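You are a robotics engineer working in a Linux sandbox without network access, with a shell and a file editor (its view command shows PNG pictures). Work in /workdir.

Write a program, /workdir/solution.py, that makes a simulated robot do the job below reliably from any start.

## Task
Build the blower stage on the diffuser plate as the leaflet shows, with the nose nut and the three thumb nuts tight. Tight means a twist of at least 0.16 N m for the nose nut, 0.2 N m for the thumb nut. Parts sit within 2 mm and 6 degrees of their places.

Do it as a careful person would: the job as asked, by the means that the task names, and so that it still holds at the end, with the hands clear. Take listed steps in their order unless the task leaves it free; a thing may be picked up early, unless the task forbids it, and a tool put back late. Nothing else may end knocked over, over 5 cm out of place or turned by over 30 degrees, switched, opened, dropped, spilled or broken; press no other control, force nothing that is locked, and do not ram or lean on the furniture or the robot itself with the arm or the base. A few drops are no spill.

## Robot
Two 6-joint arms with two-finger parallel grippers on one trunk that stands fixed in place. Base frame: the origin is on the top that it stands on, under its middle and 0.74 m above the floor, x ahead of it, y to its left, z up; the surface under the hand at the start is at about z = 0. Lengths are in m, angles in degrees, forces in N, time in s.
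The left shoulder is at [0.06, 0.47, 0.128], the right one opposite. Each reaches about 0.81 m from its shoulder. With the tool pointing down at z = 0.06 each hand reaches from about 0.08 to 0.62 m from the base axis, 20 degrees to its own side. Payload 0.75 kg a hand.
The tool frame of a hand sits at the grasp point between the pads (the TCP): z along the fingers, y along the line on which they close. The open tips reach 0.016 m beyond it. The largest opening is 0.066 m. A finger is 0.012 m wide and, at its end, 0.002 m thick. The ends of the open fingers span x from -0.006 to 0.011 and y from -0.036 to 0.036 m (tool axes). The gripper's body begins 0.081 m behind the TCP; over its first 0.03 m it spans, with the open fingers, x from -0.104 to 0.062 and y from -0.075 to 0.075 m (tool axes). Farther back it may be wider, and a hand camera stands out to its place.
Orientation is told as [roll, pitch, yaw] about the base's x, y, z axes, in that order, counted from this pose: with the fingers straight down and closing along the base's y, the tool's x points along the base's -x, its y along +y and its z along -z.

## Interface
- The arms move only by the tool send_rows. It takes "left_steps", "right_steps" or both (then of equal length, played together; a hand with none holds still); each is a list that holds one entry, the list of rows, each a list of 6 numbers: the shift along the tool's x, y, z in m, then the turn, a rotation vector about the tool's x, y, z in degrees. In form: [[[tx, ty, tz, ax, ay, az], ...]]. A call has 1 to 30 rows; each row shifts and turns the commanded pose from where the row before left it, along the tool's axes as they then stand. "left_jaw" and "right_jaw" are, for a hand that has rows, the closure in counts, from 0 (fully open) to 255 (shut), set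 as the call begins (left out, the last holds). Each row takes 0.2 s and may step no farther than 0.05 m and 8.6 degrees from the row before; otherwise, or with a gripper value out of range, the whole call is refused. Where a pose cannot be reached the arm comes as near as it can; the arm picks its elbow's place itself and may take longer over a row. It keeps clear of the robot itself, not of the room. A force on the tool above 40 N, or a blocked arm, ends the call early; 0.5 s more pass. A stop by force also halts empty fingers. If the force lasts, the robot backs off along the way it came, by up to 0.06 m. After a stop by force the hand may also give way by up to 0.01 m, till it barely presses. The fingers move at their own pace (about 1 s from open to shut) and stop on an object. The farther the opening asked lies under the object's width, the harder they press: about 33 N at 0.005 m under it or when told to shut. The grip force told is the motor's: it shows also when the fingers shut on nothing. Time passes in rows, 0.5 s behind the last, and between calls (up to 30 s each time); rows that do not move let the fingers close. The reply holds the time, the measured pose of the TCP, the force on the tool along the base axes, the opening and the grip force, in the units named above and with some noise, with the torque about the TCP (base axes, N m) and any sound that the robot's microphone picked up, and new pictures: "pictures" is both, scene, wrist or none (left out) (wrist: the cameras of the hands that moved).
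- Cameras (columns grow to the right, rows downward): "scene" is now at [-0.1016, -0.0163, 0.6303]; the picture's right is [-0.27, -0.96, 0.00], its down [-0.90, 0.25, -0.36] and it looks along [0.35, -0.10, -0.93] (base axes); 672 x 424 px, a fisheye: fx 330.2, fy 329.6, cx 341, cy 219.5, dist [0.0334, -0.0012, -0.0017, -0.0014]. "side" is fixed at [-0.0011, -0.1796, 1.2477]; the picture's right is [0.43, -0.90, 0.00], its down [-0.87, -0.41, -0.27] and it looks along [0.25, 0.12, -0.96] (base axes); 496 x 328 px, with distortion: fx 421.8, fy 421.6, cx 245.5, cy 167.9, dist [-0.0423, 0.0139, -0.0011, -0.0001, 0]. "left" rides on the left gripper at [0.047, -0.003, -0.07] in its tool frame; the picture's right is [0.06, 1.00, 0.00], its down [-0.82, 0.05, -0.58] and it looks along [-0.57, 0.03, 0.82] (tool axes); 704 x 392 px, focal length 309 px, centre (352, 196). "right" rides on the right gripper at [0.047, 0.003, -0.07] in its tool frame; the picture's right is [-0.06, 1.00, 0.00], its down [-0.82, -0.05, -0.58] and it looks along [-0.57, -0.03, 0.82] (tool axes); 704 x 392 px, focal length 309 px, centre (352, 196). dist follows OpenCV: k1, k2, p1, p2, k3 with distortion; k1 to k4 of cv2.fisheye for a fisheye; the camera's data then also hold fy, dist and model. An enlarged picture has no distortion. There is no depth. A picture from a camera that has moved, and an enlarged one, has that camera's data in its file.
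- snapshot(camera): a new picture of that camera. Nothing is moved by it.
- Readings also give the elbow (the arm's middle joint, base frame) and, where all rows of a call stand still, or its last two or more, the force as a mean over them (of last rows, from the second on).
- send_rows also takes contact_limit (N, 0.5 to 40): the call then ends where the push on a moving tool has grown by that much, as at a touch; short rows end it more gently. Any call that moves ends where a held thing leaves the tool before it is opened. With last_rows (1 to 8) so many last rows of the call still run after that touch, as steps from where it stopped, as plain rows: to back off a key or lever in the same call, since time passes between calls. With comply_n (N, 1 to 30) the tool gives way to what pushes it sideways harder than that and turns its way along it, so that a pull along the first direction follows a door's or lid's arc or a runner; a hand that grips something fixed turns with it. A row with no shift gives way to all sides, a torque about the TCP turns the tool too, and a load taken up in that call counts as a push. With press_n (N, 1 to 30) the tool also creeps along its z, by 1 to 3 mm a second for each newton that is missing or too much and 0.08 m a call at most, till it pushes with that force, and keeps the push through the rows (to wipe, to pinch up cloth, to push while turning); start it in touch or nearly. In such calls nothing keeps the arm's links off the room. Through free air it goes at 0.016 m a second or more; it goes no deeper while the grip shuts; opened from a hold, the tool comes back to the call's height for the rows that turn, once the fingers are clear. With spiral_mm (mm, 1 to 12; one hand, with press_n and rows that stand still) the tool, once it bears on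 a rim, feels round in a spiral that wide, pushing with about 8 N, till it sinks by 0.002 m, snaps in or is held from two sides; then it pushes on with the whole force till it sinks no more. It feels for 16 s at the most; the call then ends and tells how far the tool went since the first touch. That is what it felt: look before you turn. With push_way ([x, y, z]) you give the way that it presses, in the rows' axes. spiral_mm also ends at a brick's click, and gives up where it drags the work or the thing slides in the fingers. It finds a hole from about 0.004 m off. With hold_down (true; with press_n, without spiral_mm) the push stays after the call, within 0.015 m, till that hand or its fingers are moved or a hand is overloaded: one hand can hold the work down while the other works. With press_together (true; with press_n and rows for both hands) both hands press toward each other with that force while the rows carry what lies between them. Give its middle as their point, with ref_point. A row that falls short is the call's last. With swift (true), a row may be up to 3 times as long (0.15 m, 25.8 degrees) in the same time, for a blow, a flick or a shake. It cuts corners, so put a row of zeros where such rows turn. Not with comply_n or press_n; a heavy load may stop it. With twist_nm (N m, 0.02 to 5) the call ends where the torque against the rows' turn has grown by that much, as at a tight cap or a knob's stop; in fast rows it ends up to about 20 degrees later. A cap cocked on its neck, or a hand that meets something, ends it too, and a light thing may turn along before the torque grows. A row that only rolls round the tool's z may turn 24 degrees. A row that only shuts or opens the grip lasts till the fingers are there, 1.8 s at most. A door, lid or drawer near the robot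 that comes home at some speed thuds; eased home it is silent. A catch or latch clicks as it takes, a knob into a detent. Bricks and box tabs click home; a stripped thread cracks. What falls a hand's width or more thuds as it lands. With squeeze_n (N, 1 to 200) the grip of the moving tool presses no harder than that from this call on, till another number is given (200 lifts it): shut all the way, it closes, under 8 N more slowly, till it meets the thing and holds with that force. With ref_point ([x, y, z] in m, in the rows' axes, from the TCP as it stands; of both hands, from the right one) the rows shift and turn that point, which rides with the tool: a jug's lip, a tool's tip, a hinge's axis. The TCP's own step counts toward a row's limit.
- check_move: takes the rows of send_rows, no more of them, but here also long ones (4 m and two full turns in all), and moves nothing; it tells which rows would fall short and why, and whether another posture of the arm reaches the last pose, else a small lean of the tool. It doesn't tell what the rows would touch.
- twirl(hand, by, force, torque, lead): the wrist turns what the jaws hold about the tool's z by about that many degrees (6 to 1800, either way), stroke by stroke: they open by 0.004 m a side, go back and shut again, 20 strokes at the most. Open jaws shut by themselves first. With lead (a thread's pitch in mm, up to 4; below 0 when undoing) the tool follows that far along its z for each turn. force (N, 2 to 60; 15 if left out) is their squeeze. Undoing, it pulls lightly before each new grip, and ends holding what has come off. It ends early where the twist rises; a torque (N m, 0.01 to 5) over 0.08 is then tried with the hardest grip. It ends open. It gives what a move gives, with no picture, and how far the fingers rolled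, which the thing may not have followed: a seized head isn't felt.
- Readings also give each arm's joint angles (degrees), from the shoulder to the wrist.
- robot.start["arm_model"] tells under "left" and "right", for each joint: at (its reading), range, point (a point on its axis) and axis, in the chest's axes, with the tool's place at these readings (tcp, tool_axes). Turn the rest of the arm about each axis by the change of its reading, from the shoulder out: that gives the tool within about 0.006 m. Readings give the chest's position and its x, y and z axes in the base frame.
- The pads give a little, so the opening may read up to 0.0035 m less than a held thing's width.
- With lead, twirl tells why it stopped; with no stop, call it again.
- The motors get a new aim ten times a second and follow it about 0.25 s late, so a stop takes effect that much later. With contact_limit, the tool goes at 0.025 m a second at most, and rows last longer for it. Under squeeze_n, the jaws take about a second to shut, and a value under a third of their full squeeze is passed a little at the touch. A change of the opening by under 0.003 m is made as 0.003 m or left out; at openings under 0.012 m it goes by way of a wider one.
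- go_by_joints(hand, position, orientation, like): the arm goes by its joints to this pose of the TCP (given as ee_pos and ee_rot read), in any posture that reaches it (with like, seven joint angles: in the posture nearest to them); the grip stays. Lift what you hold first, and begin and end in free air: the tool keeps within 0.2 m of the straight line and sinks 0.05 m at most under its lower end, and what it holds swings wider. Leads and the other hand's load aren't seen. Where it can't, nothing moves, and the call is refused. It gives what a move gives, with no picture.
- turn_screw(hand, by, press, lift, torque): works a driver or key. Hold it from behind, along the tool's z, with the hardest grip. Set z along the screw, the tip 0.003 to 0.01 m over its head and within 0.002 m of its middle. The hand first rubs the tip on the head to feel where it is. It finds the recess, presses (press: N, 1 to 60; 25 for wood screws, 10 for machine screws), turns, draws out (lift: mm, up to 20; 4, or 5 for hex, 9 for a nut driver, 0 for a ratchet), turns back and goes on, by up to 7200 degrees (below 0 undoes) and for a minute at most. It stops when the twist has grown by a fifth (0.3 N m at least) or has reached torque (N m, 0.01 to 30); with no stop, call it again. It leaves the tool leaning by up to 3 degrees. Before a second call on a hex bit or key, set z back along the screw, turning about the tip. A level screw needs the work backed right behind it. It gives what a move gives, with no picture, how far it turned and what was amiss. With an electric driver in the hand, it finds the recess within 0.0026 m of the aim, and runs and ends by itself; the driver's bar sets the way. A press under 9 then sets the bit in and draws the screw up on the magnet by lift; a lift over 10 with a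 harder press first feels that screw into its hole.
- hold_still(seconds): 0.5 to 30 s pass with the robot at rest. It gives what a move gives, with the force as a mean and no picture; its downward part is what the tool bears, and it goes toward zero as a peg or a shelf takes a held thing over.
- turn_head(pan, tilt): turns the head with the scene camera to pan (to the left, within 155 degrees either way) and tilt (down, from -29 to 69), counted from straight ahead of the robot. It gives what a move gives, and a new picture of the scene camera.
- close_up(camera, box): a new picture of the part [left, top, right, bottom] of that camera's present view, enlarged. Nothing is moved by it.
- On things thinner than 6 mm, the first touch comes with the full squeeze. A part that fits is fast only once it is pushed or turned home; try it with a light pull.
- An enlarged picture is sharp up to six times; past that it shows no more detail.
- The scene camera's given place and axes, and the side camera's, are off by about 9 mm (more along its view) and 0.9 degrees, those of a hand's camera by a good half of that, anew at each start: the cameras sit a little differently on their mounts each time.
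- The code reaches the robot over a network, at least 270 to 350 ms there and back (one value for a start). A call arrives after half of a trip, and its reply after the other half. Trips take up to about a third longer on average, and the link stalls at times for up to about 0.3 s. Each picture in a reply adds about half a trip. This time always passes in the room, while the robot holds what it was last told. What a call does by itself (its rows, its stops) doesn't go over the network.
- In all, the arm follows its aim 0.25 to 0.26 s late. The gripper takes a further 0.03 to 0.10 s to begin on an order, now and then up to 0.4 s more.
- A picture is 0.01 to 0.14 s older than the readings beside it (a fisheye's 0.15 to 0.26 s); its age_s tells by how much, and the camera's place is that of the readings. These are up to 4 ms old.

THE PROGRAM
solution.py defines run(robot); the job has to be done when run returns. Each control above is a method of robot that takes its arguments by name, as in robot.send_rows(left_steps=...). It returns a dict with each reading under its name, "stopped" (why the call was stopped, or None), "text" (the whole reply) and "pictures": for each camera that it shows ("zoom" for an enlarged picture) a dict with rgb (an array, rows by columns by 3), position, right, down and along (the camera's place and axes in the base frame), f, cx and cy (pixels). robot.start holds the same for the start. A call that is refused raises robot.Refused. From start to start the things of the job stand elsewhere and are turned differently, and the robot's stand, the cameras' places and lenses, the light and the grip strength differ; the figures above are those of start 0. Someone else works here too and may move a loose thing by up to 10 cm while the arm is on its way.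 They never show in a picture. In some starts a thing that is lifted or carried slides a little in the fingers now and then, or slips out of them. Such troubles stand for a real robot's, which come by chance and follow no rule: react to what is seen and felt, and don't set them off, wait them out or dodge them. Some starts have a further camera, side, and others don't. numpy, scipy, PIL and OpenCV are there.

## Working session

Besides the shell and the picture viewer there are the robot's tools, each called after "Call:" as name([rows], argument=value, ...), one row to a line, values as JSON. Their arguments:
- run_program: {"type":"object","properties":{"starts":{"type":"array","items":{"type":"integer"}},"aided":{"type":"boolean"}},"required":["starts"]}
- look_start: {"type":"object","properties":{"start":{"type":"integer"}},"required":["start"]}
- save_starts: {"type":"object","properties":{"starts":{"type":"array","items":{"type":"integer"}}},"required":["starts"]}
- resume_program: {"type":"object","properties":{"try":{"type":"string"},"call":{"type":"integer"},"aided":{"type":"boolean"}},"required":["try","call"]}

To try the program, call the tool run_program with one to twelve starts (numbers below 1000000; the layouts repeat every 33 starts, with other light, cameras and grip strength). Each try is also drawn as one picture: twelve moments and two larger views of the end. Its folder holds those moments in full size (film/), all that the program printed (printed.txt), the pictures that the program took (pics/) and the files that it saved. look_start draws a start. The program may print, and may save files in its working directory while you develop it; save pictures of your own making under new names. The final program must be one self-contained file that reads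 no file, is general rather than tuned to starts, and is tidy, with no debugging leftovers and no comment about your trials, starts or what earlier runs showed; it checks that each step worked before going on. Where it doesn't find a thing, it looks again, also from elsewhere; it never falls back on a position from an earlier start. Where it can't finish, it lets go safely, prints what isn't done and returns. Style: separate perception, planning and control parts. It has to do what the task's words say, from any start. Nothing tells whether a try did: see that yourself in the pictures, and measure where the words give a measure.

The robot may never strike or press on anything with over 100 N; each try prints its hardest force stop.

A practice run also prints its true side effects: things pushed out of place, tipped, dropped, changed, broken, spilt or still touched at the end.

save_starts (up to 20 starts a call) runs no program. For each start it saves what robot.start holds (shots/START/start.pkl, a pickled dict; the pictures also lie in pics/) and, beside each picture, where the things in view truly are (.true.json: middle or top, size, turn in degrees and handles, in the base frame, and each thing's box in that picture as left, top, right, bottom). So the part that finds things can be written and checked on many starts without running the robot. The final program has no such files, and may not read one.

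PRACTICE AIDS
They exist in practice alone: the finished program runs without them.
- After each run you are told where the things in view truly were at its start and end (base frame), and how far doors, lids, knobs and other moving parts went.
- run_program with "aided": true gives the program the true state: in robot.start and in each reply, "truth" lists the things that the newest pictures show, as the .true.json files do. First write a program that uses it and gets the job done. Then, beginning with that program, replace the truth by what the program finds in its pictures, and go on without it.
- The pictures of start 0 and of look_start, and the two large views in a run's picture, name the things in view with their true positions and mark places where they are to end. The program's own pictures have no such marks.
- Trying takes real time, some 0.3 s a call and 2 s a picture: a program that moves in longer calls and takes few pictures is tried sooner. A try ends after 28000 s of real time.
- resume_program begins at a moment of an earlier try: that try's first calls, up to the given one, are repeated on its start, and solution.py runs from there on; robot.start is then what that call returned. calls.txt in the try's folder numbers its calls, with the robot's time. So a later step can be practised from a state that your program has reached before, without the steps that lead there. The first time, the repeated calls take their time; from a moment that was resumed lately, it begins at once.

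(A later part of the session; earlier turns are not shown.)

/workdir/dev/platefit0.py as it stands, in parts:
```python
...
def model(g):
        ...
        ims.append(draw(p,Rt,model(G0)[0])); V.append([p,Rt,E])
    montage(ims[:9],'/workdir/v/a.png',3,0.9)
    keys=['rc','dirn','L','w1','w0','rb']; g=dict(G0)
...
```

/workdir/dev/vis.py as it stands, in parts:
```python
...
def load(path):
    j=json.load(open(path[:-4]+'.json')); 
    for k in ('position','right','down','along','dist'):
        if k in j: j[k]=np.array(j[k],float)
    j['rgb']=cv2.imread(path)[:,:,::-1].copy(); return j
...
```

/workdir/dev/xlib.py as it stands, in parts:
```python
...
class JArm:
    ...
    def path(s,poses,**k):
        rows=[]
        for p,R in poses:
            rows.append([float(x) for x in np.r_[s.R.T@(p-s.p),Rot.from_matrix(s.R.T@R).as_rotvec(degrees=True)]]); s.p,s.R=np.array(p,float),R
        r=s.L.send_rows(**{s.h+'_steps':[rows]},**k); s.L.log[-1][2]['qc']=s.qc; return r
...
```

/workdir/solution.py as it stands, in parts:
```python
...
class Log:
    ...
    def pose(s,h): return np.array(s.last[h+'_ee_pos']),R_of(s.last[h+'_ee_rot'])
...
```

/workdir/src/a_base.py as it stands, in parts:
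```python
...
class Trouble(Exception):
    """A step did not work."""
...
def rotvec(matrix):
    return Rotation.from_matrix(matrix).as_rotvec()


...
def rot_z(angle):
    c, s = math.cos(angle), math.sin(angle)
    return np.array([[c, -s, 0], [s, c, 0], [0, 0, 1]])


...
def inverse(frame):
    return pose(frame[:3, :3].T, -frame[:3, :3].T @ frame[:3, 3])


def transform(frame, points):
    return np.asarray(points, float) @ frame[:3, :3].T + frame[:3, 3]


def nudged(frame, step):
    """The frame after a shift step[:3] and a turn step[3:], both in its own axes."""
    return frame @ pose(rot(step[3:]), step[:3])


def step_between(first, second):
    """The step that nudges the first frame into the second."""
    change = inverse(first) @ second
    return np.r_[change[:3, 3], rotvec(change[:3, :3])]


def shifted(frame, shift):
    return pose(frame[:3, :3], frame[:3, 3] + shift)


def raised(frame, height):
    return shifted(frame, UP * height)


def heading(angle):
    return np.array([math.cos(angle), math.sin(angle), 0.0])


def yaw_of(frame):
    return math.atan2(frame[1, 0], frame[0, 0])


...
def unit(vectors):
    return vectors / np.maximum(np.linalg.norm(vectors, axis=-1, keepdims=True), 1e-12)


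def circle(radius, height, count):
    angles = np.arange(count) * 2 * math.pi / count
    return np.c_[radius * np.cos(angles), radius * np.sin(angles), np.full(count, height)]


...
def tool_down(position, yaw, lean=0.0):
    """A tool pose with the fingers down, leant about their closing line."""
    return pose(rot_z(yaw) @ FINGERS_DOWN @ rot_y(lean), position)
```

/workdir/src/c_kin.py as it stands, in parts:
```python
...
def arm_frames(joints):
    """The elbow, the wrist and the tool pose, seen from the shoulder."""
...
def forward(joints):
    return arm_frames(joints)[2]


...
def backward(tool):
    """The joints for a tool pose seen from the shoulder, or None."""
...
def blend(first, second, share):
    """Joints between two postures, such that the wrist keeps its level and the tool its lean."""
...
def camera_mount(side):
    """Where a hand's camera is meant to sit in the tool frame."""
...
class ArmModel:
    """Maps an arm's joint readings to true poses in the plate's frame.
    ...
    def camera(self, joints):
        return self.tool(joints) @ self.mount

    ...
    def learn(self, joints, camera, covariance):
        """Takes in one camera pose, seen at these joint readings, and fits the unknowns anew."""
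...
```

```bash
cd /workdir/src && cat > b_parts.py <<'EOF'

# ======================================================================================
# The things. The plate's frame is the world: its origin is on the bench under the shaft,
# and its x points to a stud.
# ======================================================================================

PLATE_TOP = 50 * MM
PLATE_RADIUS = 106 * MM
BORE_RADIUS = 42.8 * MM
POCKET_LENGTH, POCKET_THIN, POCKET_THICK = 38.73 * MM, 4.65 * MM, 12.85 * MM
POCKETS = [pose(rot_z((55.05 + 40 * k) * DEG), 60.35 * MM * heading((-2.3 + 40 * k) * DEG) + UP * PLATE_TOP)
           for k in range(9)]


def wedge(length, thin, thick, height=0.0):
    """The corners of a wedge, anticlockwise; its thick end points along x."""
    return np.array([[length / 2, -thick / 2, height], [length / 2, thick / 2, height],
                     [-length / 2, thin / 2, height], [-length / 2, -thin / 2, height]])

EOF
cat > d_see.py <<'EOF'

# ======================================================================================
# Perception: pictures, and models laid over their edges.
# ======================================================================================

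class View:
    """A picture together with the pose of its camera."""

    def __init__(self, picture, camera):
        self.rgb = np.ascontiguousarray(picture["rgb"], np.float32)
        self.camera = camera
        self.focal = np.array([picture["f"], picture.get("fy", picture["f"])])
        self.centre = np.array([picture["cx"], picture["cy"]])
        self.fisheye = picture["dist"] if picture.get("model") == "fisheye" else None
        self.size = np.array(self.rgb.shape[1::-1])

    @property
    def eye(self):
        return self.camera[:3, 3]

    def project(self, points):
        local = (np.asarray(points, float) - self.eye) @ self.camera[:3, :3]
        if self.fisheye is None:
            flat = local[..., :2] / np.maximum(local[..., 2:], 1e-3)
        else:
            angle = np.arctan2(np.linalg.norm(local[..., :2], axis=-1), local[..., 2])
            bent = angle * (1 + sum(k * angle ** (2 * i + 2) for i, k in enumerate(self.fisheye)))
            flat = unit(local[..., :2]) * bent[..., None]
        return flat * self.focal + self.centre

    def ground(self, pixels, height):
        """Where the rays of these pixels meet a level plane. Not for a fisheye."""
        flat = (np.asarray(pixels, float) - self.centre) / self.focal
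        rays = np.concatenate([flat, np.ones_like(flat[..., :1])], -1) @ self.camera[:3, :3].T
        return self.eye + rays * (height - self.eye[2]) / np.minimum(rays[..., 2:], -1e-3)

    def shows(self, pixels, margin=2):
        return np.all((pixels >= margin) & (pixels <= self.size - 1 - margin), axis=-1)

    def sample(self, image, pixels):
        pixels = pixels.astype(np.float32)
        return cv2.remap(image, pixels[..., 0], pixels[..., 1], cv2.INTER_LINEAR)

    def covered(self, bodies, margin):
        """A mask of the pixels that these convex clouds of points hide."""
        mask = np.zeros(self.rgb.shape[:2], np.uint8)
        for body in bodies:
            pixels = np.clip(self.project(body), -2e4, 2e4).astype(np.int32)
            hull = cv2.convexHull(pixels)
            cv2.fillConvexPoly(mask, hull, 1)
            cv2.polylines(mask, [hull], True, 1, max(1, int(2 * margin)))
        return mask


def told_camera(picture):
    """A camera's pose in the base frame, as the robot tells it."""
    u, _, v = np.linalg.svd(np.c_[picture["right"], picture["down"], picture["along"]])
    return pose(u @ v, picture["position"])


def border(corners, spacing, margin=1.2 * MM):
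    """Points along a closed polygon, and the way that it runs at each."""
    points, ways = [], []
    for first, second in zip(corners, np.roll(corners, -1, 0)):
        length = np.linalg.norm(second - first)
        steps = np.linspace(margin, length - margin, max(2, round(length / spacing)))
        points.append(first + unit(second - first) * steps[:, None])
        ways.append(np.tile(unit(second - first), (len(steps), 1)))
    return np.vstack(points), np.vstack(ways)


def ring(radius, height, count):
    """Points along a level circle, anticlockwise, and the way that it runs at each."""
    points = circle(radius, height, count)
    return points, unit(np.cross(UP, points))


def joined(lines):
    return tuple(np.vstack(column) for column in zip(*lines))


def plate_outline():
    """The edges of the plate's bright top, which lies to the right of the way that each runs."""
    corners = wedge(POCKET_LENGTH, POCKET_THIN, POCKET_THICK)
    rim, ways = ring(PLATE_RADIUS, PLATE_TOP, 150)
    return joined([border(transform(pocket, corners), 2.5 * MM) for pocket in POCKETS]
                  + [ring(BORE_RADIUS, PLATE_TOP, 80), (rim, -ways)])


def profiles(view, image, points, ways, reach, hidden):
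    """Cuts through the image across model edges, from their left to their right as seen from above.

    Gives the pixels of the points, the cuts' directions, the steps along them, the image's slope
    at each step, and which cuts are in free view.
    """
    pixels = view.project(points)
    along = unit(view.project(points + ways * 0.1 * MM) - pixels)
    across = np.c_[-along[:, 1], along[:, 0]]
    steps = np.arange(-reach - 3, reach + 3.1, 0.5)
    cuts = pixels[:, None] + across[:, None] * steps[None, :, None]
    values = sum(view.sample(image, cuts + along[:, None] * side) for side in (-1, 0, 1)) / 3
    free = view.shows(cuts[:, 0]) & view.shows(cuts[:, -1])
    if hidden is not None:
        free &= view.sample(hidden, pixels[None])[0] == 0
    return pixels, across, steps, 2 * gaussian_filter1d(values, 1.6, axis=1, order=1), free


def peaks_of(strength, steps, reach):
    middle = strength[:, 1:-1]
    peaks = (middle >= strength[:, :-2]) & (middle > strength[:, 2:]) & (abs(steps[1:-1]) <= reach)
    return np.pad(peaks, ((0, 0), (1, 1)))


def peak_place(strength, steps, index):
    index = np.clip(index, 1, len(steps) - 2)
    before, top, after = (strength[np.arange(len(index)), index + k] for k in (-1, 0, 1))
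    return steps[index] + 0.25 * np.clip((before - after) / np.minimum(before - 2 * top + after, -1e-6), -1, 1)


def solve_edges(misfit, unknowns, spread, scale):
    """Robust Gauss-Newton steps under a prior about zero. Gives the unknowns and their covariance."""
    prior = np.diag(1 / spread ** 2)
    for _ in range(3):
        errors = misfit(unknowns)
        slopes = np.stack([(misfit(unknowns + step) - errors) / 1e-5 for step in np.eye(len(spread)) * 1e-5], 1)
        weights = 1 / (1 + (errors / scale) ** 2) ** 2 / (2.5 * scale) ** 2
        covariance = np.linalg.inv(slopes.T @ (slopes * weights[:, None]) + prior)
        unknowns = unknowns - covariance @ (slopes.T @ (weights * errors) + prior @ unknowns)
    return unknowns, covariance


def fit_camera(view, doubt, blockers=()):
    """Corrects a view's camera pose by the plate's edges, which may lie up to doubt pixels off.

    Gives the covariance of the pose, or None if the plate is not made out.
    """
    points, ways = plate_outline()
    grey = view.rgb.mean(2)
    hidden = view.covered(blockers, 3)
    start, unknowns = view.camera, np.zeros(7)
    spread = np.r_[[20 * MM] * 3, [3 * DEG] * 3, 0.5]
    for reach in [r for r in (16, 11, 7, 4.5) if r <= doubt] + [3, 2, 2]:
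        pixels, across, steps, slope, free = profiles(view, grey, points, ways, reach, hidden)
        peaks = peaks_of(slope, steps, reach) & (slope > np.maximum(4, 0.4 * slope.max(1))[:, None])
        found = free & peaks.any(1)
        if found.sum() < 60:
            view.camera = start
            return None
        last = len(steps) - 1 - np.argmax(peaks[:, ::-1], 1)
        edges = pixels + across * peak_place(slope, steps, last)[:, None]

        def misfit(values):
            view.camera = nudged(start, values[:6])
            return ((view.project(points[found]) - edges[found]) * across[found]).sum(1) - values[6]

        unknowns, covariance = solve_edges(misfit, unknowns, spread, max(0.35, reach / 4))
        errors = misfit(unknowns)
    if (abs(errors) < 0.6).sum() < max(60, 0.45 * free.sum()):
        view.camera = start
        return None
    return covariance[:6, :6]


def search_plate(view, middle, half_width, turn):
    """Looks for the pattern of pockets near a point, and turned up to an angle. Gives the plate's pose."""
    count = round(half_width / MM) + 100
    offsets = np.arange(-count, count + 1) * MM
    grid = np.stack(np.broadcast_arrays(middle[0] + offsets[None], middle[1] + offsets[:, None], PLATE_TOP), -1)
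    pixels = view.project(grid)
    valid = view.shows(pixels).astype(np.float32)
    bright = np.clip((view.sample(view.rgb.mean(2), pixels) - 110) / 50, -1, 1) * valid
    bright -= valid * cv2.blur(bright, (25, 25)) / np.maximum(cv2.blur(valid, (25, 25)), 0.1)
    corners = wedge(POCKET_LENGTH, POCKET_THIN, POCKET_THICK)
    best = None
    for yaw in np.arange(-turn, turn + 1e-6, 2 * DEG):
        pattern = np.ones((201, 201), np.float32)
        for pocket in POCKETS:
            outline = transform(pose(rot_z(yaw)) @ pocket, corners)[:, :2] / MM + 100
            cv2.fillPoly(pattern, [np.round(outline * 16).astype(np.int32)], -1, shift=4)
        cv2.circle(pattern, (100, 100), round(BORE_RADIUS / MM), -1, -1)
        scores = cv2.matchTemplate(bright, pattern - cv2.blur(pattern, (25, 25)), cv2.TM_CCORR)
        _, score, _, (column, row) = cv2.minMaxLoc(scores)
        if best is None or score > best[0]:
            best = score, pose(rot_z(yaw), grid[row + 100, column + 100] * [1, 1, 0])
    return best[1]

EOF
cat > f_ctrl.py <<'EOF'

# ======================================================================================
# Control: one arm, moved by its joints and corrected by its readings.
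# ======================================================================================

FULL_OPENING = 66 * MM
ROW_SHIFT, ROW_TURN = 0.045, 8.0 * DEG


def trail(joints, ways):
    """How far the soft joints stand from their command after moving these ways (-1, 0 or 1)."""
    wrist = arm_frames(joints)[1]
    reach, forearm = math.hypot(wrist[0], wrist[1]), math.sin(joints[1] + joints[2])
    sag = np.array([0, 2.7 * reach, 0.48 * forearm, 0, 0, 0])
    friction = np.array([0.15, 0.15 + 2.0 * reach, 0.7, 0.22, 0.22, 0.22])
    return np.radians(sag - ways * friction)


class Arm:
    """Moves one arm. Poses that go in and out are true poses in the plate's frame."""

    def __init__(self, robot, side, base):
        self.robot, self.side = robot, side
        start = robot.start
        self.shoulder = pose(None, np.add(start["chest position"], start["arm_model"][side]["point"][1]))
        self.model = ArmModel(side, base @ self.shoulder)
        self.mounts = []
        self.aim = None
        self._note(start)

    def _note(self, reply):
        angles = Rotation.from_euler("xyz", reply[self.side + "_ee_rot"], degrees=True)
        told = pose(angles.as_matrix() @ FINGERS_DOWN, reply[self.side + "_ee_pos"])
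        joints = backward(inverse(self.shoulder) @ told)
        if joints is None:
            signs = [-1, 1, 1, -1, 1, -1] if self.side == "left" else 1
            joints = np.radians(np.delete(reply[self.side + "_joint angles"], 2)) * signs
        self.joints, self.opening, self.reply = joints, reply[self.side + "_opening"], reply
        if self.side in reply.get("pictures", {}):
            seat = inverse(told) @ told_camera(reply["pictures"][self.side])
            self.mounts.append(step_between(self.model.rough_mount, seat))

    @property
    def tool(self):
        return self.model.tool(self.joints)

    def anchor(self, joints):
        """Sets the command to a known pose. Only in free air."""
        told = self.shoulder @ forward(joints)
        angles = Rotation.from_matrix(told[:3, :3] @ FINGERS_DOWN).as_euler("xyz", degrees=True)
        self._note(self.robot.go_by_joints(hand=self.side, position=told[:3, 3].tolist(),
                                           orientation=angles.tolist()))
        self.aim = forward(joints)

    def command(self, commands, rest=2, **options):
        """Sends joint commands, one a row, and rows that stand still after them."""
        rows = []
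        for joints in commands:
            goal = forward(joints)
            while True:
                step = step_between(self.aim, goal)
                pieces = math.ceil(max(np.linalg.norm(step[:3]) / ROW_SHIFT,
                                       np.linalg.norm(step[3:]) / ROW_TURN, 1))
                self.aim = nudged(self.aim, step / pieces)
                rows.append(np.r_[step[:3] / pieces, step[3:] / pieces / DEG].tolist())
                if pieces == 1:
                    break
        rows += [[0.0] * 6] * rest
        pictures = options.pop("pictures", None)
        while rows:
            chunk, rows = rows[:30], rows[30:]
            if pictures and not rows:
                options["pictures"] = pictures
            self._note(self.robot.send_rows(**{self.side + "_steps": [chunk]}, **options))
            if self.reply["stopped"]:
                raise Trouble(f"the {self.side} arm was stopped: {self.reply['stopped']}")

    def follow(self, waypoints, pace=0.04, **options):
        """Goes through joint waypoints, at so many metres a row, leading the joints by their trail."""
        commands, here = [], self.joints
        lead = here - backward(self.aim)
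        for there in waypoints:
            step = step_between(forward(here), forward(there))
            count = math.ceil(max(np.linalg.norm(step[:3]) / pace, abs(there - here).max() / (7 * DEG), 1))
            before = here
            for row in range(1, count + 1):
                joints = blend(here, there, row / count)
                moving = abs(joints - before) > 0.03 * DEG / count
                lead = np.where(moving, trail(joints, np.sign(joints - before)), lead)
                commands.append(joints - lead)
                before = joints
            here = there
        self.command(commands, **options)

    def view(self, box=None):
        """A picture of the hand's camera, or an enlarged part of it, and the joints that it was taken at."""
        if box is None:
            picture = self.robot.snapshot(camera=self.side)["pictures"][self.side]
        else:
            picture = self.robot.close_up(camera=self.side, box=[int(b) for b in box])["pictures"]["zoom"]
        return self.view_of(picture)

    def view_of(self, picture):
        seat = nudged(self.model.rough_mount, np.mean(self.mounts, 0))
        joints = backward(inverse(self.shoulder) @ told_camera(picture) @ inverse(seat))
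        view = View(picture, self.model.camera(self.joints if joints is None else joints))
        view.joints = self.joints if joints is None else joints
        return view

EOF
cd /workdir && cat > dev/devlib.py <<'EOF'

import pickle
np.set_printoptions(precision=3, suppress=True, linewidth=200)
class Log:
    def __init__(s, robot):
        s.r = robot; s.start = robot.start; s.Refused = robot.Refused; s.log = [('start', {}, s.strip(robot.start))]
    def strip(s, r):
        d = dict(r); d['pictures'] = {c: {k: v for k, v in p.items() if k != 'rgb'} for c, p in r.get('pictures', {}).items()}
        return d
    def __getattr__(s, name):
        def f(**k):
            r = getattr(s.r, name)(**k)
            s.log.append((name, k, s.strip(r)))
            return r
        return f
    def save(s): pickle.dump(s.log, open('log.pkl', 'wb'))
KEPT = []
def keep(tag, view, **more):
    KEPT.append(dict(tag=tag, rgb=view.rgb.astype(np.uint8), camera=view.camera, f=view.focal[0], fy=view.focal[1], cx=view.centre[0], cy=view.centre[1],
                     dist=view.fisheye, model=None if view.fisheye is None else 'fisheye', joints=getattr(view, 'joints', None), **more))
def save_kept(): pickle.dump(KEPT, open('kept.pkl', 'wb'))
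EOF
cat > dev/e5.py <<'EOF'

def looking_at(model, point, dist, yaw, lean, up=-0.3):
    """tool pose whose camera sees point at row offset 'up' (tan)."""
    T = tool_down(np.zeros(3), yaw, lean); C = T @ model.mount
    ray = C[:3, :3] @ unit(np.array([0, up, 1.0]))
    return shifted(T, point - ray * dist - C[:3, 3])
def run(robot):
    robot = Log(robot)
    try: main(robot)
    finally: robot.save(); save_kept()
def main(robot):
    for h, y in (('left', .5), ('right', -.5)):
        r = robot.go_by_joints(hand=h, position=[0.25, y, 0.25], orientation=[0, 0, 0])
    pic = robot.turn_head(pan=0, tilt=62)['pictures']['scene']
    v = View(pic, told_camera(pic)); P = search_plate(v, [0.3, 0], 0.25, 18 * DEG); c = v.project(P[:3, 3] + UP * .05)
    pic = robot.close_up(camera='scene', box=[int(c[0] - 80), int(c[1] - 80), int(c[0] + 80), int(c[1] + 80)])['pictures']['zoom']
    v = View(pic, inverse(P) @ told_camera(pic)); cov = fit_camera(v, 16); keep('scene', v)
    base = v.camera @ inverse(told_camera(pic)); print(P[:3, 3], inverse(base)[:3, 3], rotvec(base[:3, :3]) / DEG, np.sqrt(np.diag(cov)) * 1000)
    base = pose(rot_z(yaw_of(base)), inverse(pose(rot_z(-yaw_of(base)), inverse(base)[:3, 3] * [1, 1, 0]))[:3, 3])
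    things = {'right': [('vane', .436, -.143, .011), ('spacer', .158, -.174, .008), ('shroud', .397, -.417, .02), ('thumb', .315, -.165, .005)],
              'left': [('impeller', .505, .375, .023), ('seal', .381, .28, .006), ('nose', .313, .305, .012), ('collar', .102, .343, .005), ('vane', .257, .445, .011), ('vane', .086, .226, .011)]}
    for h, y in (('right', -.5), ('left', .5)):
        a = Arm(robot, h, base); a.anchor(backward(inverse(a.shoulder) @ tool_down([0.25, y, 0.25], 0))); park = a.joints
        az = math.atan2(-a.model.base[1, 3], -a.model.base[0, 3])
        n = 0
        for yaw, lean, dist in [(0, 0, .25), (50, 0, .22), (110, 0, .22), (0, 20, .22), (-50, 0, .22), (-110, 0, .22), (-60, -20, .24), (0, -20, .22), (60, -20, .24), (30, 15, .2)]:
            T = looking_at(a.model, UP * .05, dist, az + yaw * DEG, lean * DEG); q = a.model.joints(T)
            if q is None or T[2, 3] < .13: print('skip', yaw, lean, T[:3, 3]); continue
            a.follow([q], pictures='wrist'); v = a.view_of(a.reply['pictures'][h]); c0 = v.camera
            if n < 3: v.camera = inverse(search_plate(v, [0, 0], 0.05, 10 * DEG)) @ v.camera
            cov = fit_camera(v, 16 if n < 3 else 7); n += 1
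            e = step_between(c0, v.camera); print(h, yaw, lean, 'dq', (a.joints - q) / DEG, 'err', e[:3] / MM, e[3:] / DEG, cov is not None)
            keep('plate', v, side=h, cov=cov)
            if cov is not None: a.model.learn(v.joints, v.camera, cov)
        print(a.model.offsets / DEG, a.model.sag / DEG, (a.model.unknowns * a.model.SPREAD)[9:] / np.array(([MM] * 3 + [DEG] * 3) * 2))
        KEPT.append(dict(tag='model', side=h, unknowns=a.model.unknowns, rough=a.model.rough_base, base=base, mounts=a.mounts))
        def shoot(name, p, views, size):
            az = math.atan2(p[1] - a.model.base[1, 3], p[0] - a.model.base[0, 3])
            for yaw, lean, dist in views:
                T = looking_at(a.model, p, dist, az + yaw * DEG, lean * DEG, -0.4); q = a.model.joints(T)
                hi = a.model.joints(raised(T, max(0, .16 - T[2, 3]))); 
                if q is None or hi is None or T[2, 3] < p[2] + .035: print('skip', name, yaw, lean, T[:3, 3]); continue
                up = a.model.joints(raised(a.tool, max(0, .16 - a.tool[2, 3])))
                a.follow(([up] if up is not None else []) + [hi, q], rest=3)
                v = View(dict(rgb=np.zeros((392, 704, 3)), f=309.2, cx=352, cy=196), a.model.camera(a.joints)); u = v.project(p)
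                hh = max(33, 309 * size / dist); w = hh * 704 / 392
                u = np.clip(u, [w, hh], [704 - w, 392 - hh])
                keep(name, a.view([u[0] - w, u[1] - hh, u[0] + w, u[1] + hh]), side=h, at=p)
        V = [(0, -10, .16), (70, 20, .16), (-70, 20, .16), (0, 32, .16)]
        if h == 'right':
            shoot('stud', .093 * heading(-120 * DEG) + UP * .068, V, .035); shoot('shaft', UP * .07, [(0, -15, .2), (40, 5, .2), (-30, 20, .22)], .05)
            for jaw in (0, 70, 130, 190, 255):
                if jaw == 0:
                    q = a.model.joints(tool_down([0.0, -0.06, .15], az)); a.follow([q])
                a.command([], rest=7, right_jaw=jaw, pictures='wrist'); keep('fingers', a.view_of(a.reply['pictures'][h]), side=h, opening=a.opening); print(jaw, a.opening)
                keep('tips', a.view([176, 60, 528, 256]), side=h, opening=a.opening)
            a.command([], rest=6, right_jaw=0)
        for name, x, yy, z in things[h]:
            shoot(name, transform(base, [x, yy, z]), [(a_, b_, .26) for a_, b_, _ in V] if name == 'shroud' else V, .105 if name == 'shroud' else .055 if name == 'impeller' else .032)
        a.follow([a.model.joints(raised(a.tool, .08)) if a.model.joints(raised(a.tool, .08)) is not None else a.joints, park])
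EOF
cat > build.sh <<'EOF'
#!/bin/bash
# ./build.sh [dev files...]  -> solution.py
cd /workdir; cat src/*.py "$@" > solution.py; python3 -m py_compile solution.py
EOF
chmod +x build.sh; ./build.sh dev/devlib.py dev/e5.py; python3 - <<'EOF'
exec(open('/workdir/solution.py').read())
import time
s=pickle.load(open('/workdir/shots/0/start.pkl','rb')); pic=s['pictures']['scene']
t=time.time(); v=View(pic,told_camera(pic)); P=search_plate(v,[.3,0],.25,18*DEG); print(P,time.time()-t)
v.camera=inverse(P)@v.camera; print(fit_camera(v,4) is not None,time.time()-t)
for n,(x,y) in dict(thumb=(343,119),thumb2=(481,138),nose=(156,187)).items():
    v=View(pic,told_camera(pic)); r=least_squares(lambda p:v.project([p[0],p[1],.008])-[x,y],[.3,0]); print(n,r.x)
print(least_squares(lambda p:v.project([p[0],p[1],.008])-[168,161],[.3,0]).x, least_squares(lambda p:v.project([p[0],p[1],.008])-[332,97],[.3,0]).x)
C=tool_down([0,0,0],0,20*DEG)@camera_mount('right'); print(C)
EOF
```

```text
[[ 1.     0.     0.     0.325]
 [-0.     1.     0.     0.   ]
 [ 0.     0.     1.     0.   ]
 [ 0.     0.     0.     1.   ]] 0.20074939727783203
True 0.2219541072845459
thumb [ 0.377 -0.154]
thumb2 [ 0.246 -0.467]
nose [0.326 0.315]
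[0.39  0.281] [ 0.453 -0.147]
[[ 0.056  0.964  0.26  -0.02 ]
 [ 0.998 -0.049 -0.035  0.003]
 [-0.021  0.261 -0.965  0.082]
 [ 0.     0.     0.     1.   ]]
```

```bash
cd /workdir && python3 - <<'EOF'
s=open('dev/e5.py').read()
s=s.replace("('thumb', .315, -.165, .005)","('thumb', .363, -.151, .005), ('thumb', .235, -.463, .005)").replace("('nose', .313, .305, .012)","('nose', .317, .314, .012)")
s=s.replace("transform(base, [x, yy, z])","np.array([x - .31, yy, z])")
s=s.replace("V = [(0, -10, .16), (70, 20, .16), (-70, 20, .16), (0, 32, .16)]","V = [(0, 10, .17), (70, -15, .17), (-70, -15, .17), (0, -42, .19)]")
s=s.replace("[(0, -15, .2), (40, 5, .2), (-30, 20, .22)]","[(0, 0, .2), (40, -15, .22), (-30, -35, .24)]")
s=s.replace("('vane', .436, -.143, .011)","('vane', .163, -.071, .011)")
open('dev/e5.py','w').write(s)
EOF
./build.sh dev/devlib.py dev/e5.py
```

```text
(no output)
```

Call:
run_program(starts=[0])

```text
start 0: the program ran to its end; ended at 395 s after 144 calls; force stops 0; side effects: none; picture: runs/009_start0/film.png
truly, at the start (base frame, m): diffuser vane middle [0.275, 0.259, 0.011], turned 97.0 degrees; diffuser vane middle [0.163, -0.071, 0.011], turned 149.0 degrees; diffuser vane middle [0.205, 0.182, 0.011], turned 92.0 degrees; diffuser vane middle [0.257, 0.445, 0.011], turned -103.0 degrees; diffuser vane middle [0.059, 0.068, 0.011], turned -85.0 degrees; diffuser vane middle [0.218, 0.232, 0.011], turned -6.0 degrees; diffuser vane middle [0.209, 0.397, 0.011], turned 137.0 degrees; diffuser vane middle [0.436, -0.143, 0.011], turned -77.0 degrees; diffuser vane middle [0.086, 0.226, 0.011], turned -164.0 degrees; shaft collar middle [0.102, 0.343, 0.005], turned -175.0 degrees; labyrinth seal middle [0.381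, 0.28, 0.006], turned 106.0 degrees; stage impeller middle [0.505, 0.375, 0.023], turned 130.0 degrees; inlet shroud middle [0.397, -0.417, 0.023], turned -137.0 degrees; spacer sleeve middle [0.158, -0.174, 0.008], turned 70.0 degrees; spacer sleeve middle [0.087, -0.3, 0.008], turned -27.0 degrees; spacer sleeve middle [0.45, -0.068, 0.008], turned -170.0 degrees
truly, at the end (base frame, m): diffuser vane middle [0.275, 0.259, 0.011], turned 97.0 degrees; diffuser vane middle [0.163, -0.071, 0.011], turned 149.0 degrees; diffuser vane middle [0.205, 0.182, 0.011], turned 92.0 degrees; diffuser vane middle [0.257, 0.445, 0.011], turned -103.0 degrees; diffuser vane middle [0.059, 0.068, 0.011], turned -85.0 degrees; diffuser vane middle [0.218, 0.232, 0.011], turned -6.0 degrees; diffuser vane middle [0.209, 0.397, 0.011], turned 137.0 degrees; diffuser vane middle [0.436, -0.143, 0.011], turned -77.0 degrees; diffuser vane middle [0.086, 0.226, 0.011], turned -164.0 degrees; shaft collar middle [0.102, 0.343, 0.005], turned -175.0 degrees; labyrinth seal middle [0.381, 0.28, 0.006], turned 106.0 degrees; stage impeller middle [0.505, 0.375, 0.023], turned 130.0 degrees; inlet shroud middle [0.397, -0.417, 0.023], turned -137.0 degrees; spacer sleeve middle [0.158, -0.174, 0.008], turned 70.0 degrees; spacer sleeve middle [0.087, -0.3, 0.008], turned -27.0 degrees; spacer sleeve middle [0.45, -0.068, 0.008], turned -170.0 degrees
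  0.   ] [ 0.313 -0.002  0.013] [ 0.389 -0.091 -0.267] [1.291 1.169 0.656 1.74  1.837 1.038]
right 0 0 dq [ 0.12   0.045 -0.213  0.101 -0.033  0.151] err [ 2.964 -0.606  6.195] [-3.087 -0.971 -4.673] True
right 50 0 dq [-0.063  0.153  0.404  0.241 -0.053 -0.004] err [5.853 3.607 2.776] [ 0.757 -1.094 -2.83 ] True
right 110 0 dq [ 0.028  1.062 -1.987  0.049  0.793  0.021] err [-1.402 -1.843 -0.621] [-0.524  0.126  0.076] True
skip 0 20 [0.01  0.027 0.187]
right -50 0 dq [-0.024  0.249 -0.254 -0.179  0.149 -0.128] err [ 0.264 -0.768  0.001] [-0.086 -0.023  0.047] True
right -110 0 dq [-0.06  -0.38   0.305  0.199 -0.245 -0.172] err [-0.015 -0.092  0.228] [-0.016 -0.031 -0.05 ] True
right -60 -20 dq [ 0.187  0.435 -0.505 -0.187  0.606  0.058] err [-1.388 -0.786 -0.162] [-0.048  0.203  0.06 ] True
right 0 -20 dq [-0.018  0.215  0.061  0.194  0.108 -0.342] err [ 0.432 -0.419 -0.288] [-0.091 -0.008 -0.092] True
right 60 -20 dq [ 0.146 -0.074 -0.196 -0.256 -0.145  0.075] err [-0.124 -0.269  0.104] [0.002 0.028 0.042] True
skip 30 15 [-0.004  0.017  0.169]
[ 0.694 -0.111  0.105 -3.062 -2.868 -2.452] [ 0.089  0.019 -0.011] [-1.278 -0.319 -1.268 -0.238 -0.18   0.694 -1.613 -2.706 -1.044 -0.348 -0.272 -0.211]
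0 0.066
70 0.0479
130 0.032
190 0.0172
255 0.0
skip thumb 0 -42 [-0.148 -0.462  0.094]
left 0 0 dq [-0.019  0.203 -0.662 -0.205  0.358 -0.265] err [-2.628  4.91   6.05 ] [-0.929  0.352  2.159] True
left 50 0 dq [-0.021  0.218 -0.598 -0.206 -0.05   0.012] err [-2.554 -1.866  0.364] [-0.763  0.522  1.403] True
left 110 0 dq [ 0.018 -0.707  1.292 -0.322 -1.    -0.067] err [-0.226  0.132 -0.075] [0.022 0.067 0.029] True
skip 0 20 [ 0.01  -0.021  0.189]
left -50 0 dq [-0.045  0.437 -0.324  0.101  0.306  0.088] err [-0.047 -0.087 -0.133] [0.03  0.008 0.002] True
left -110 0 dq [-0.001 -0.154  0.191 -0.194 -0.33  -0.069] err [-0.17  -0.346  0.027] [-0.078  0.043  0.006] True
left -60 -20 dq [-0.007  0.304  0.027  0.052  0.017  0.053] err [-1.101 -0.002  0.112] [0.05  0.213 0.136] True
left 0 -20 dq [-0.033  0.525 -0.176  0.184  0.326  0.028] err [-0.144 -0.613 -0.075] [-0.012  0.046 -0.015] True
left 60 -20 dq [-0.126  0.157 -0.457  0.044  0.     0.031] err [-0.275 -0.02  -0.055] [-0.019  0.07   0.015] True
skip 30 15 [ 0.01  -0.007  0.17 ]
[ 0.002  0.031  0.096  1.478 -0.722  1.832] [-0.079 -0.038  0.083] [-3.351 -5.379 -0.326  0.22   0.081  0.002 -1.296  2.199  1.136 -0.347  0.076  0.109]
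skip collar 0 -42 [-0.234  0.415  0.09 ]
skip vane 0 -42 [-0.129  0.454  0.096]
```

```bash
cd /workdir && cat > dev/kept.py <<'EOF'
import sys,glob,pickle
for f in sorted(glob.glob('/workdir/src/*.py')): exec(compile(open(f).read(),f,'exec'))
sys.path.insert(0,'/workdir'); from mont import montage
np.set_printoptions(precision=3, suppress=True, linewidth=200)
def kept(run): return pickle.load(open(glob.glob(f'/workdir/runs/{run}*/kept.pkl')[0] if '/' not in run else run+'/kept.pkl','rb'))
def viewof(k):
    v=View(k,k['camera'].copy()); v.joints=k.get('joints'); return v
def bgr(k): return np.ascontiguousarray((k['rgb'] if isinstance(k,dict) else k.rgb.astype(np.uint8))[:,:,::-1])
def dots(im,uv,col=(0,0,255),r=1.0):
    for u in np.asarray(uv).reshape(-1,2):
        if abs(u).max()<5000: cv2.circle(im,(int(u[0]*16),int(u[1]*16)),int(16*r),col,-1,cv2.LINE_AA,4)
    return im
def sheet(ims,cols,scale=1.0,out='/workdir/v/a.png'):
    h=max(i.shape[0] for i in ims); w=max(i.shape[1] for i in ims); rows=-(-len(ims)//cols)
    S=np.zeros((rows*h,cols*w,3),np.uint8)
    for n,i in enumerate(ims): S[n//cols*h:n//cols*h+i.shape[0],n%cols*w:n%cols*w+i.shape[1]]=i
    cv2.imwrite(out,cv2.resize(S,None,fx=scale,fy=scale,interpolation=cv2.INTER_AREA if scale<1 else cv2.INTER_CUBIC))
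def label(im,t): cv2.putText(im,str(t),(3,14),0,.5,(0,255,255),1,cv2.LINE_AA); return im
EOF
python3 - <<'EOF'
exec(open('/workdir/dev/kept.py').read())
K=kept('009'); print([(i,k['tag']) for i,k in enumerate(K)])
sheet([label(bgr(k)[:,156:548].copy(),i) for i,k in enumerate(K) if k['tag'] in('stud','shaft','spacer','thumb') or (k['tag']=='vane' and k['side']=='right')],5,0.9)
sheet([label(bgr(k)[:,156:548].copy(),i) for i,k in enumerate(K) if k['tag'] in('shroud','impeller','seal','nose','collar')],4,1,'/workdir/v/b.png')
EOF
```

```text
[(0, 'scene'), (1, 'plate'), (2, 'plate'), (3, 'plate'), (4, 'plate'), (5, 'plate'), (6, 'plate'), (7, 'plate'), (8, 'plate'), (9, 'model'), (10, 'stud'), (11, 'stud'), (12, 'stud'), (13, 'stud'), (14, 'shaft'), (15, 'shaft'), (16, 'shaft'), (17, 'fingers'), (18, 'tips'), (19, 'fingers'), (20, 'tips'), (21, 'fingers'), (22, 'tips'), (23, 'fingers'), (24, 'tips'), (25, 'fingers'), (26, 'tips'), (27, 'vane'), (28, 'vane'), (29, 'vane'), (30, 'vane'), (31, 'spacer'), (32, 'spacer'), (33, 'spacer'), (34, 'spacer'), (35, 'shroud'), (36, 'shroud'), (37, 'shroud'), (38, 'shroud'), (39, 'thumb'), (40, 'thumb'), (41, 'thumb'), (42, 'thumb'), (43, 'thumb'), (44, 'thumb'), (45, 'thumb'), (46, 'plate'), (47, 'plate'), (48, 'plate'), (49, 'plate'), (50, 'plate'), (51, 'plate'), (52, 'plate'), (53, 'plate'), (54, 'model'), (55, 'impeller'), (56, 'impeller'), (57, 'impeller'), (58, 'impeller'), (59, 'seal'), (60, 'seal'), (61, 'seal'), (62, 'seal'), (63, 'nose'), (64, 'nose'), (65, 'nose'), (66, 'nose'), (67, 'collar'), (68, 'collar'), (69, 'collar'), (70, 'vane'), (71, 'vane'), (72, 'vane'), (73, 'vane'), (74, 'vane'), (75, 'vane'), (76, 'vane')]
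```

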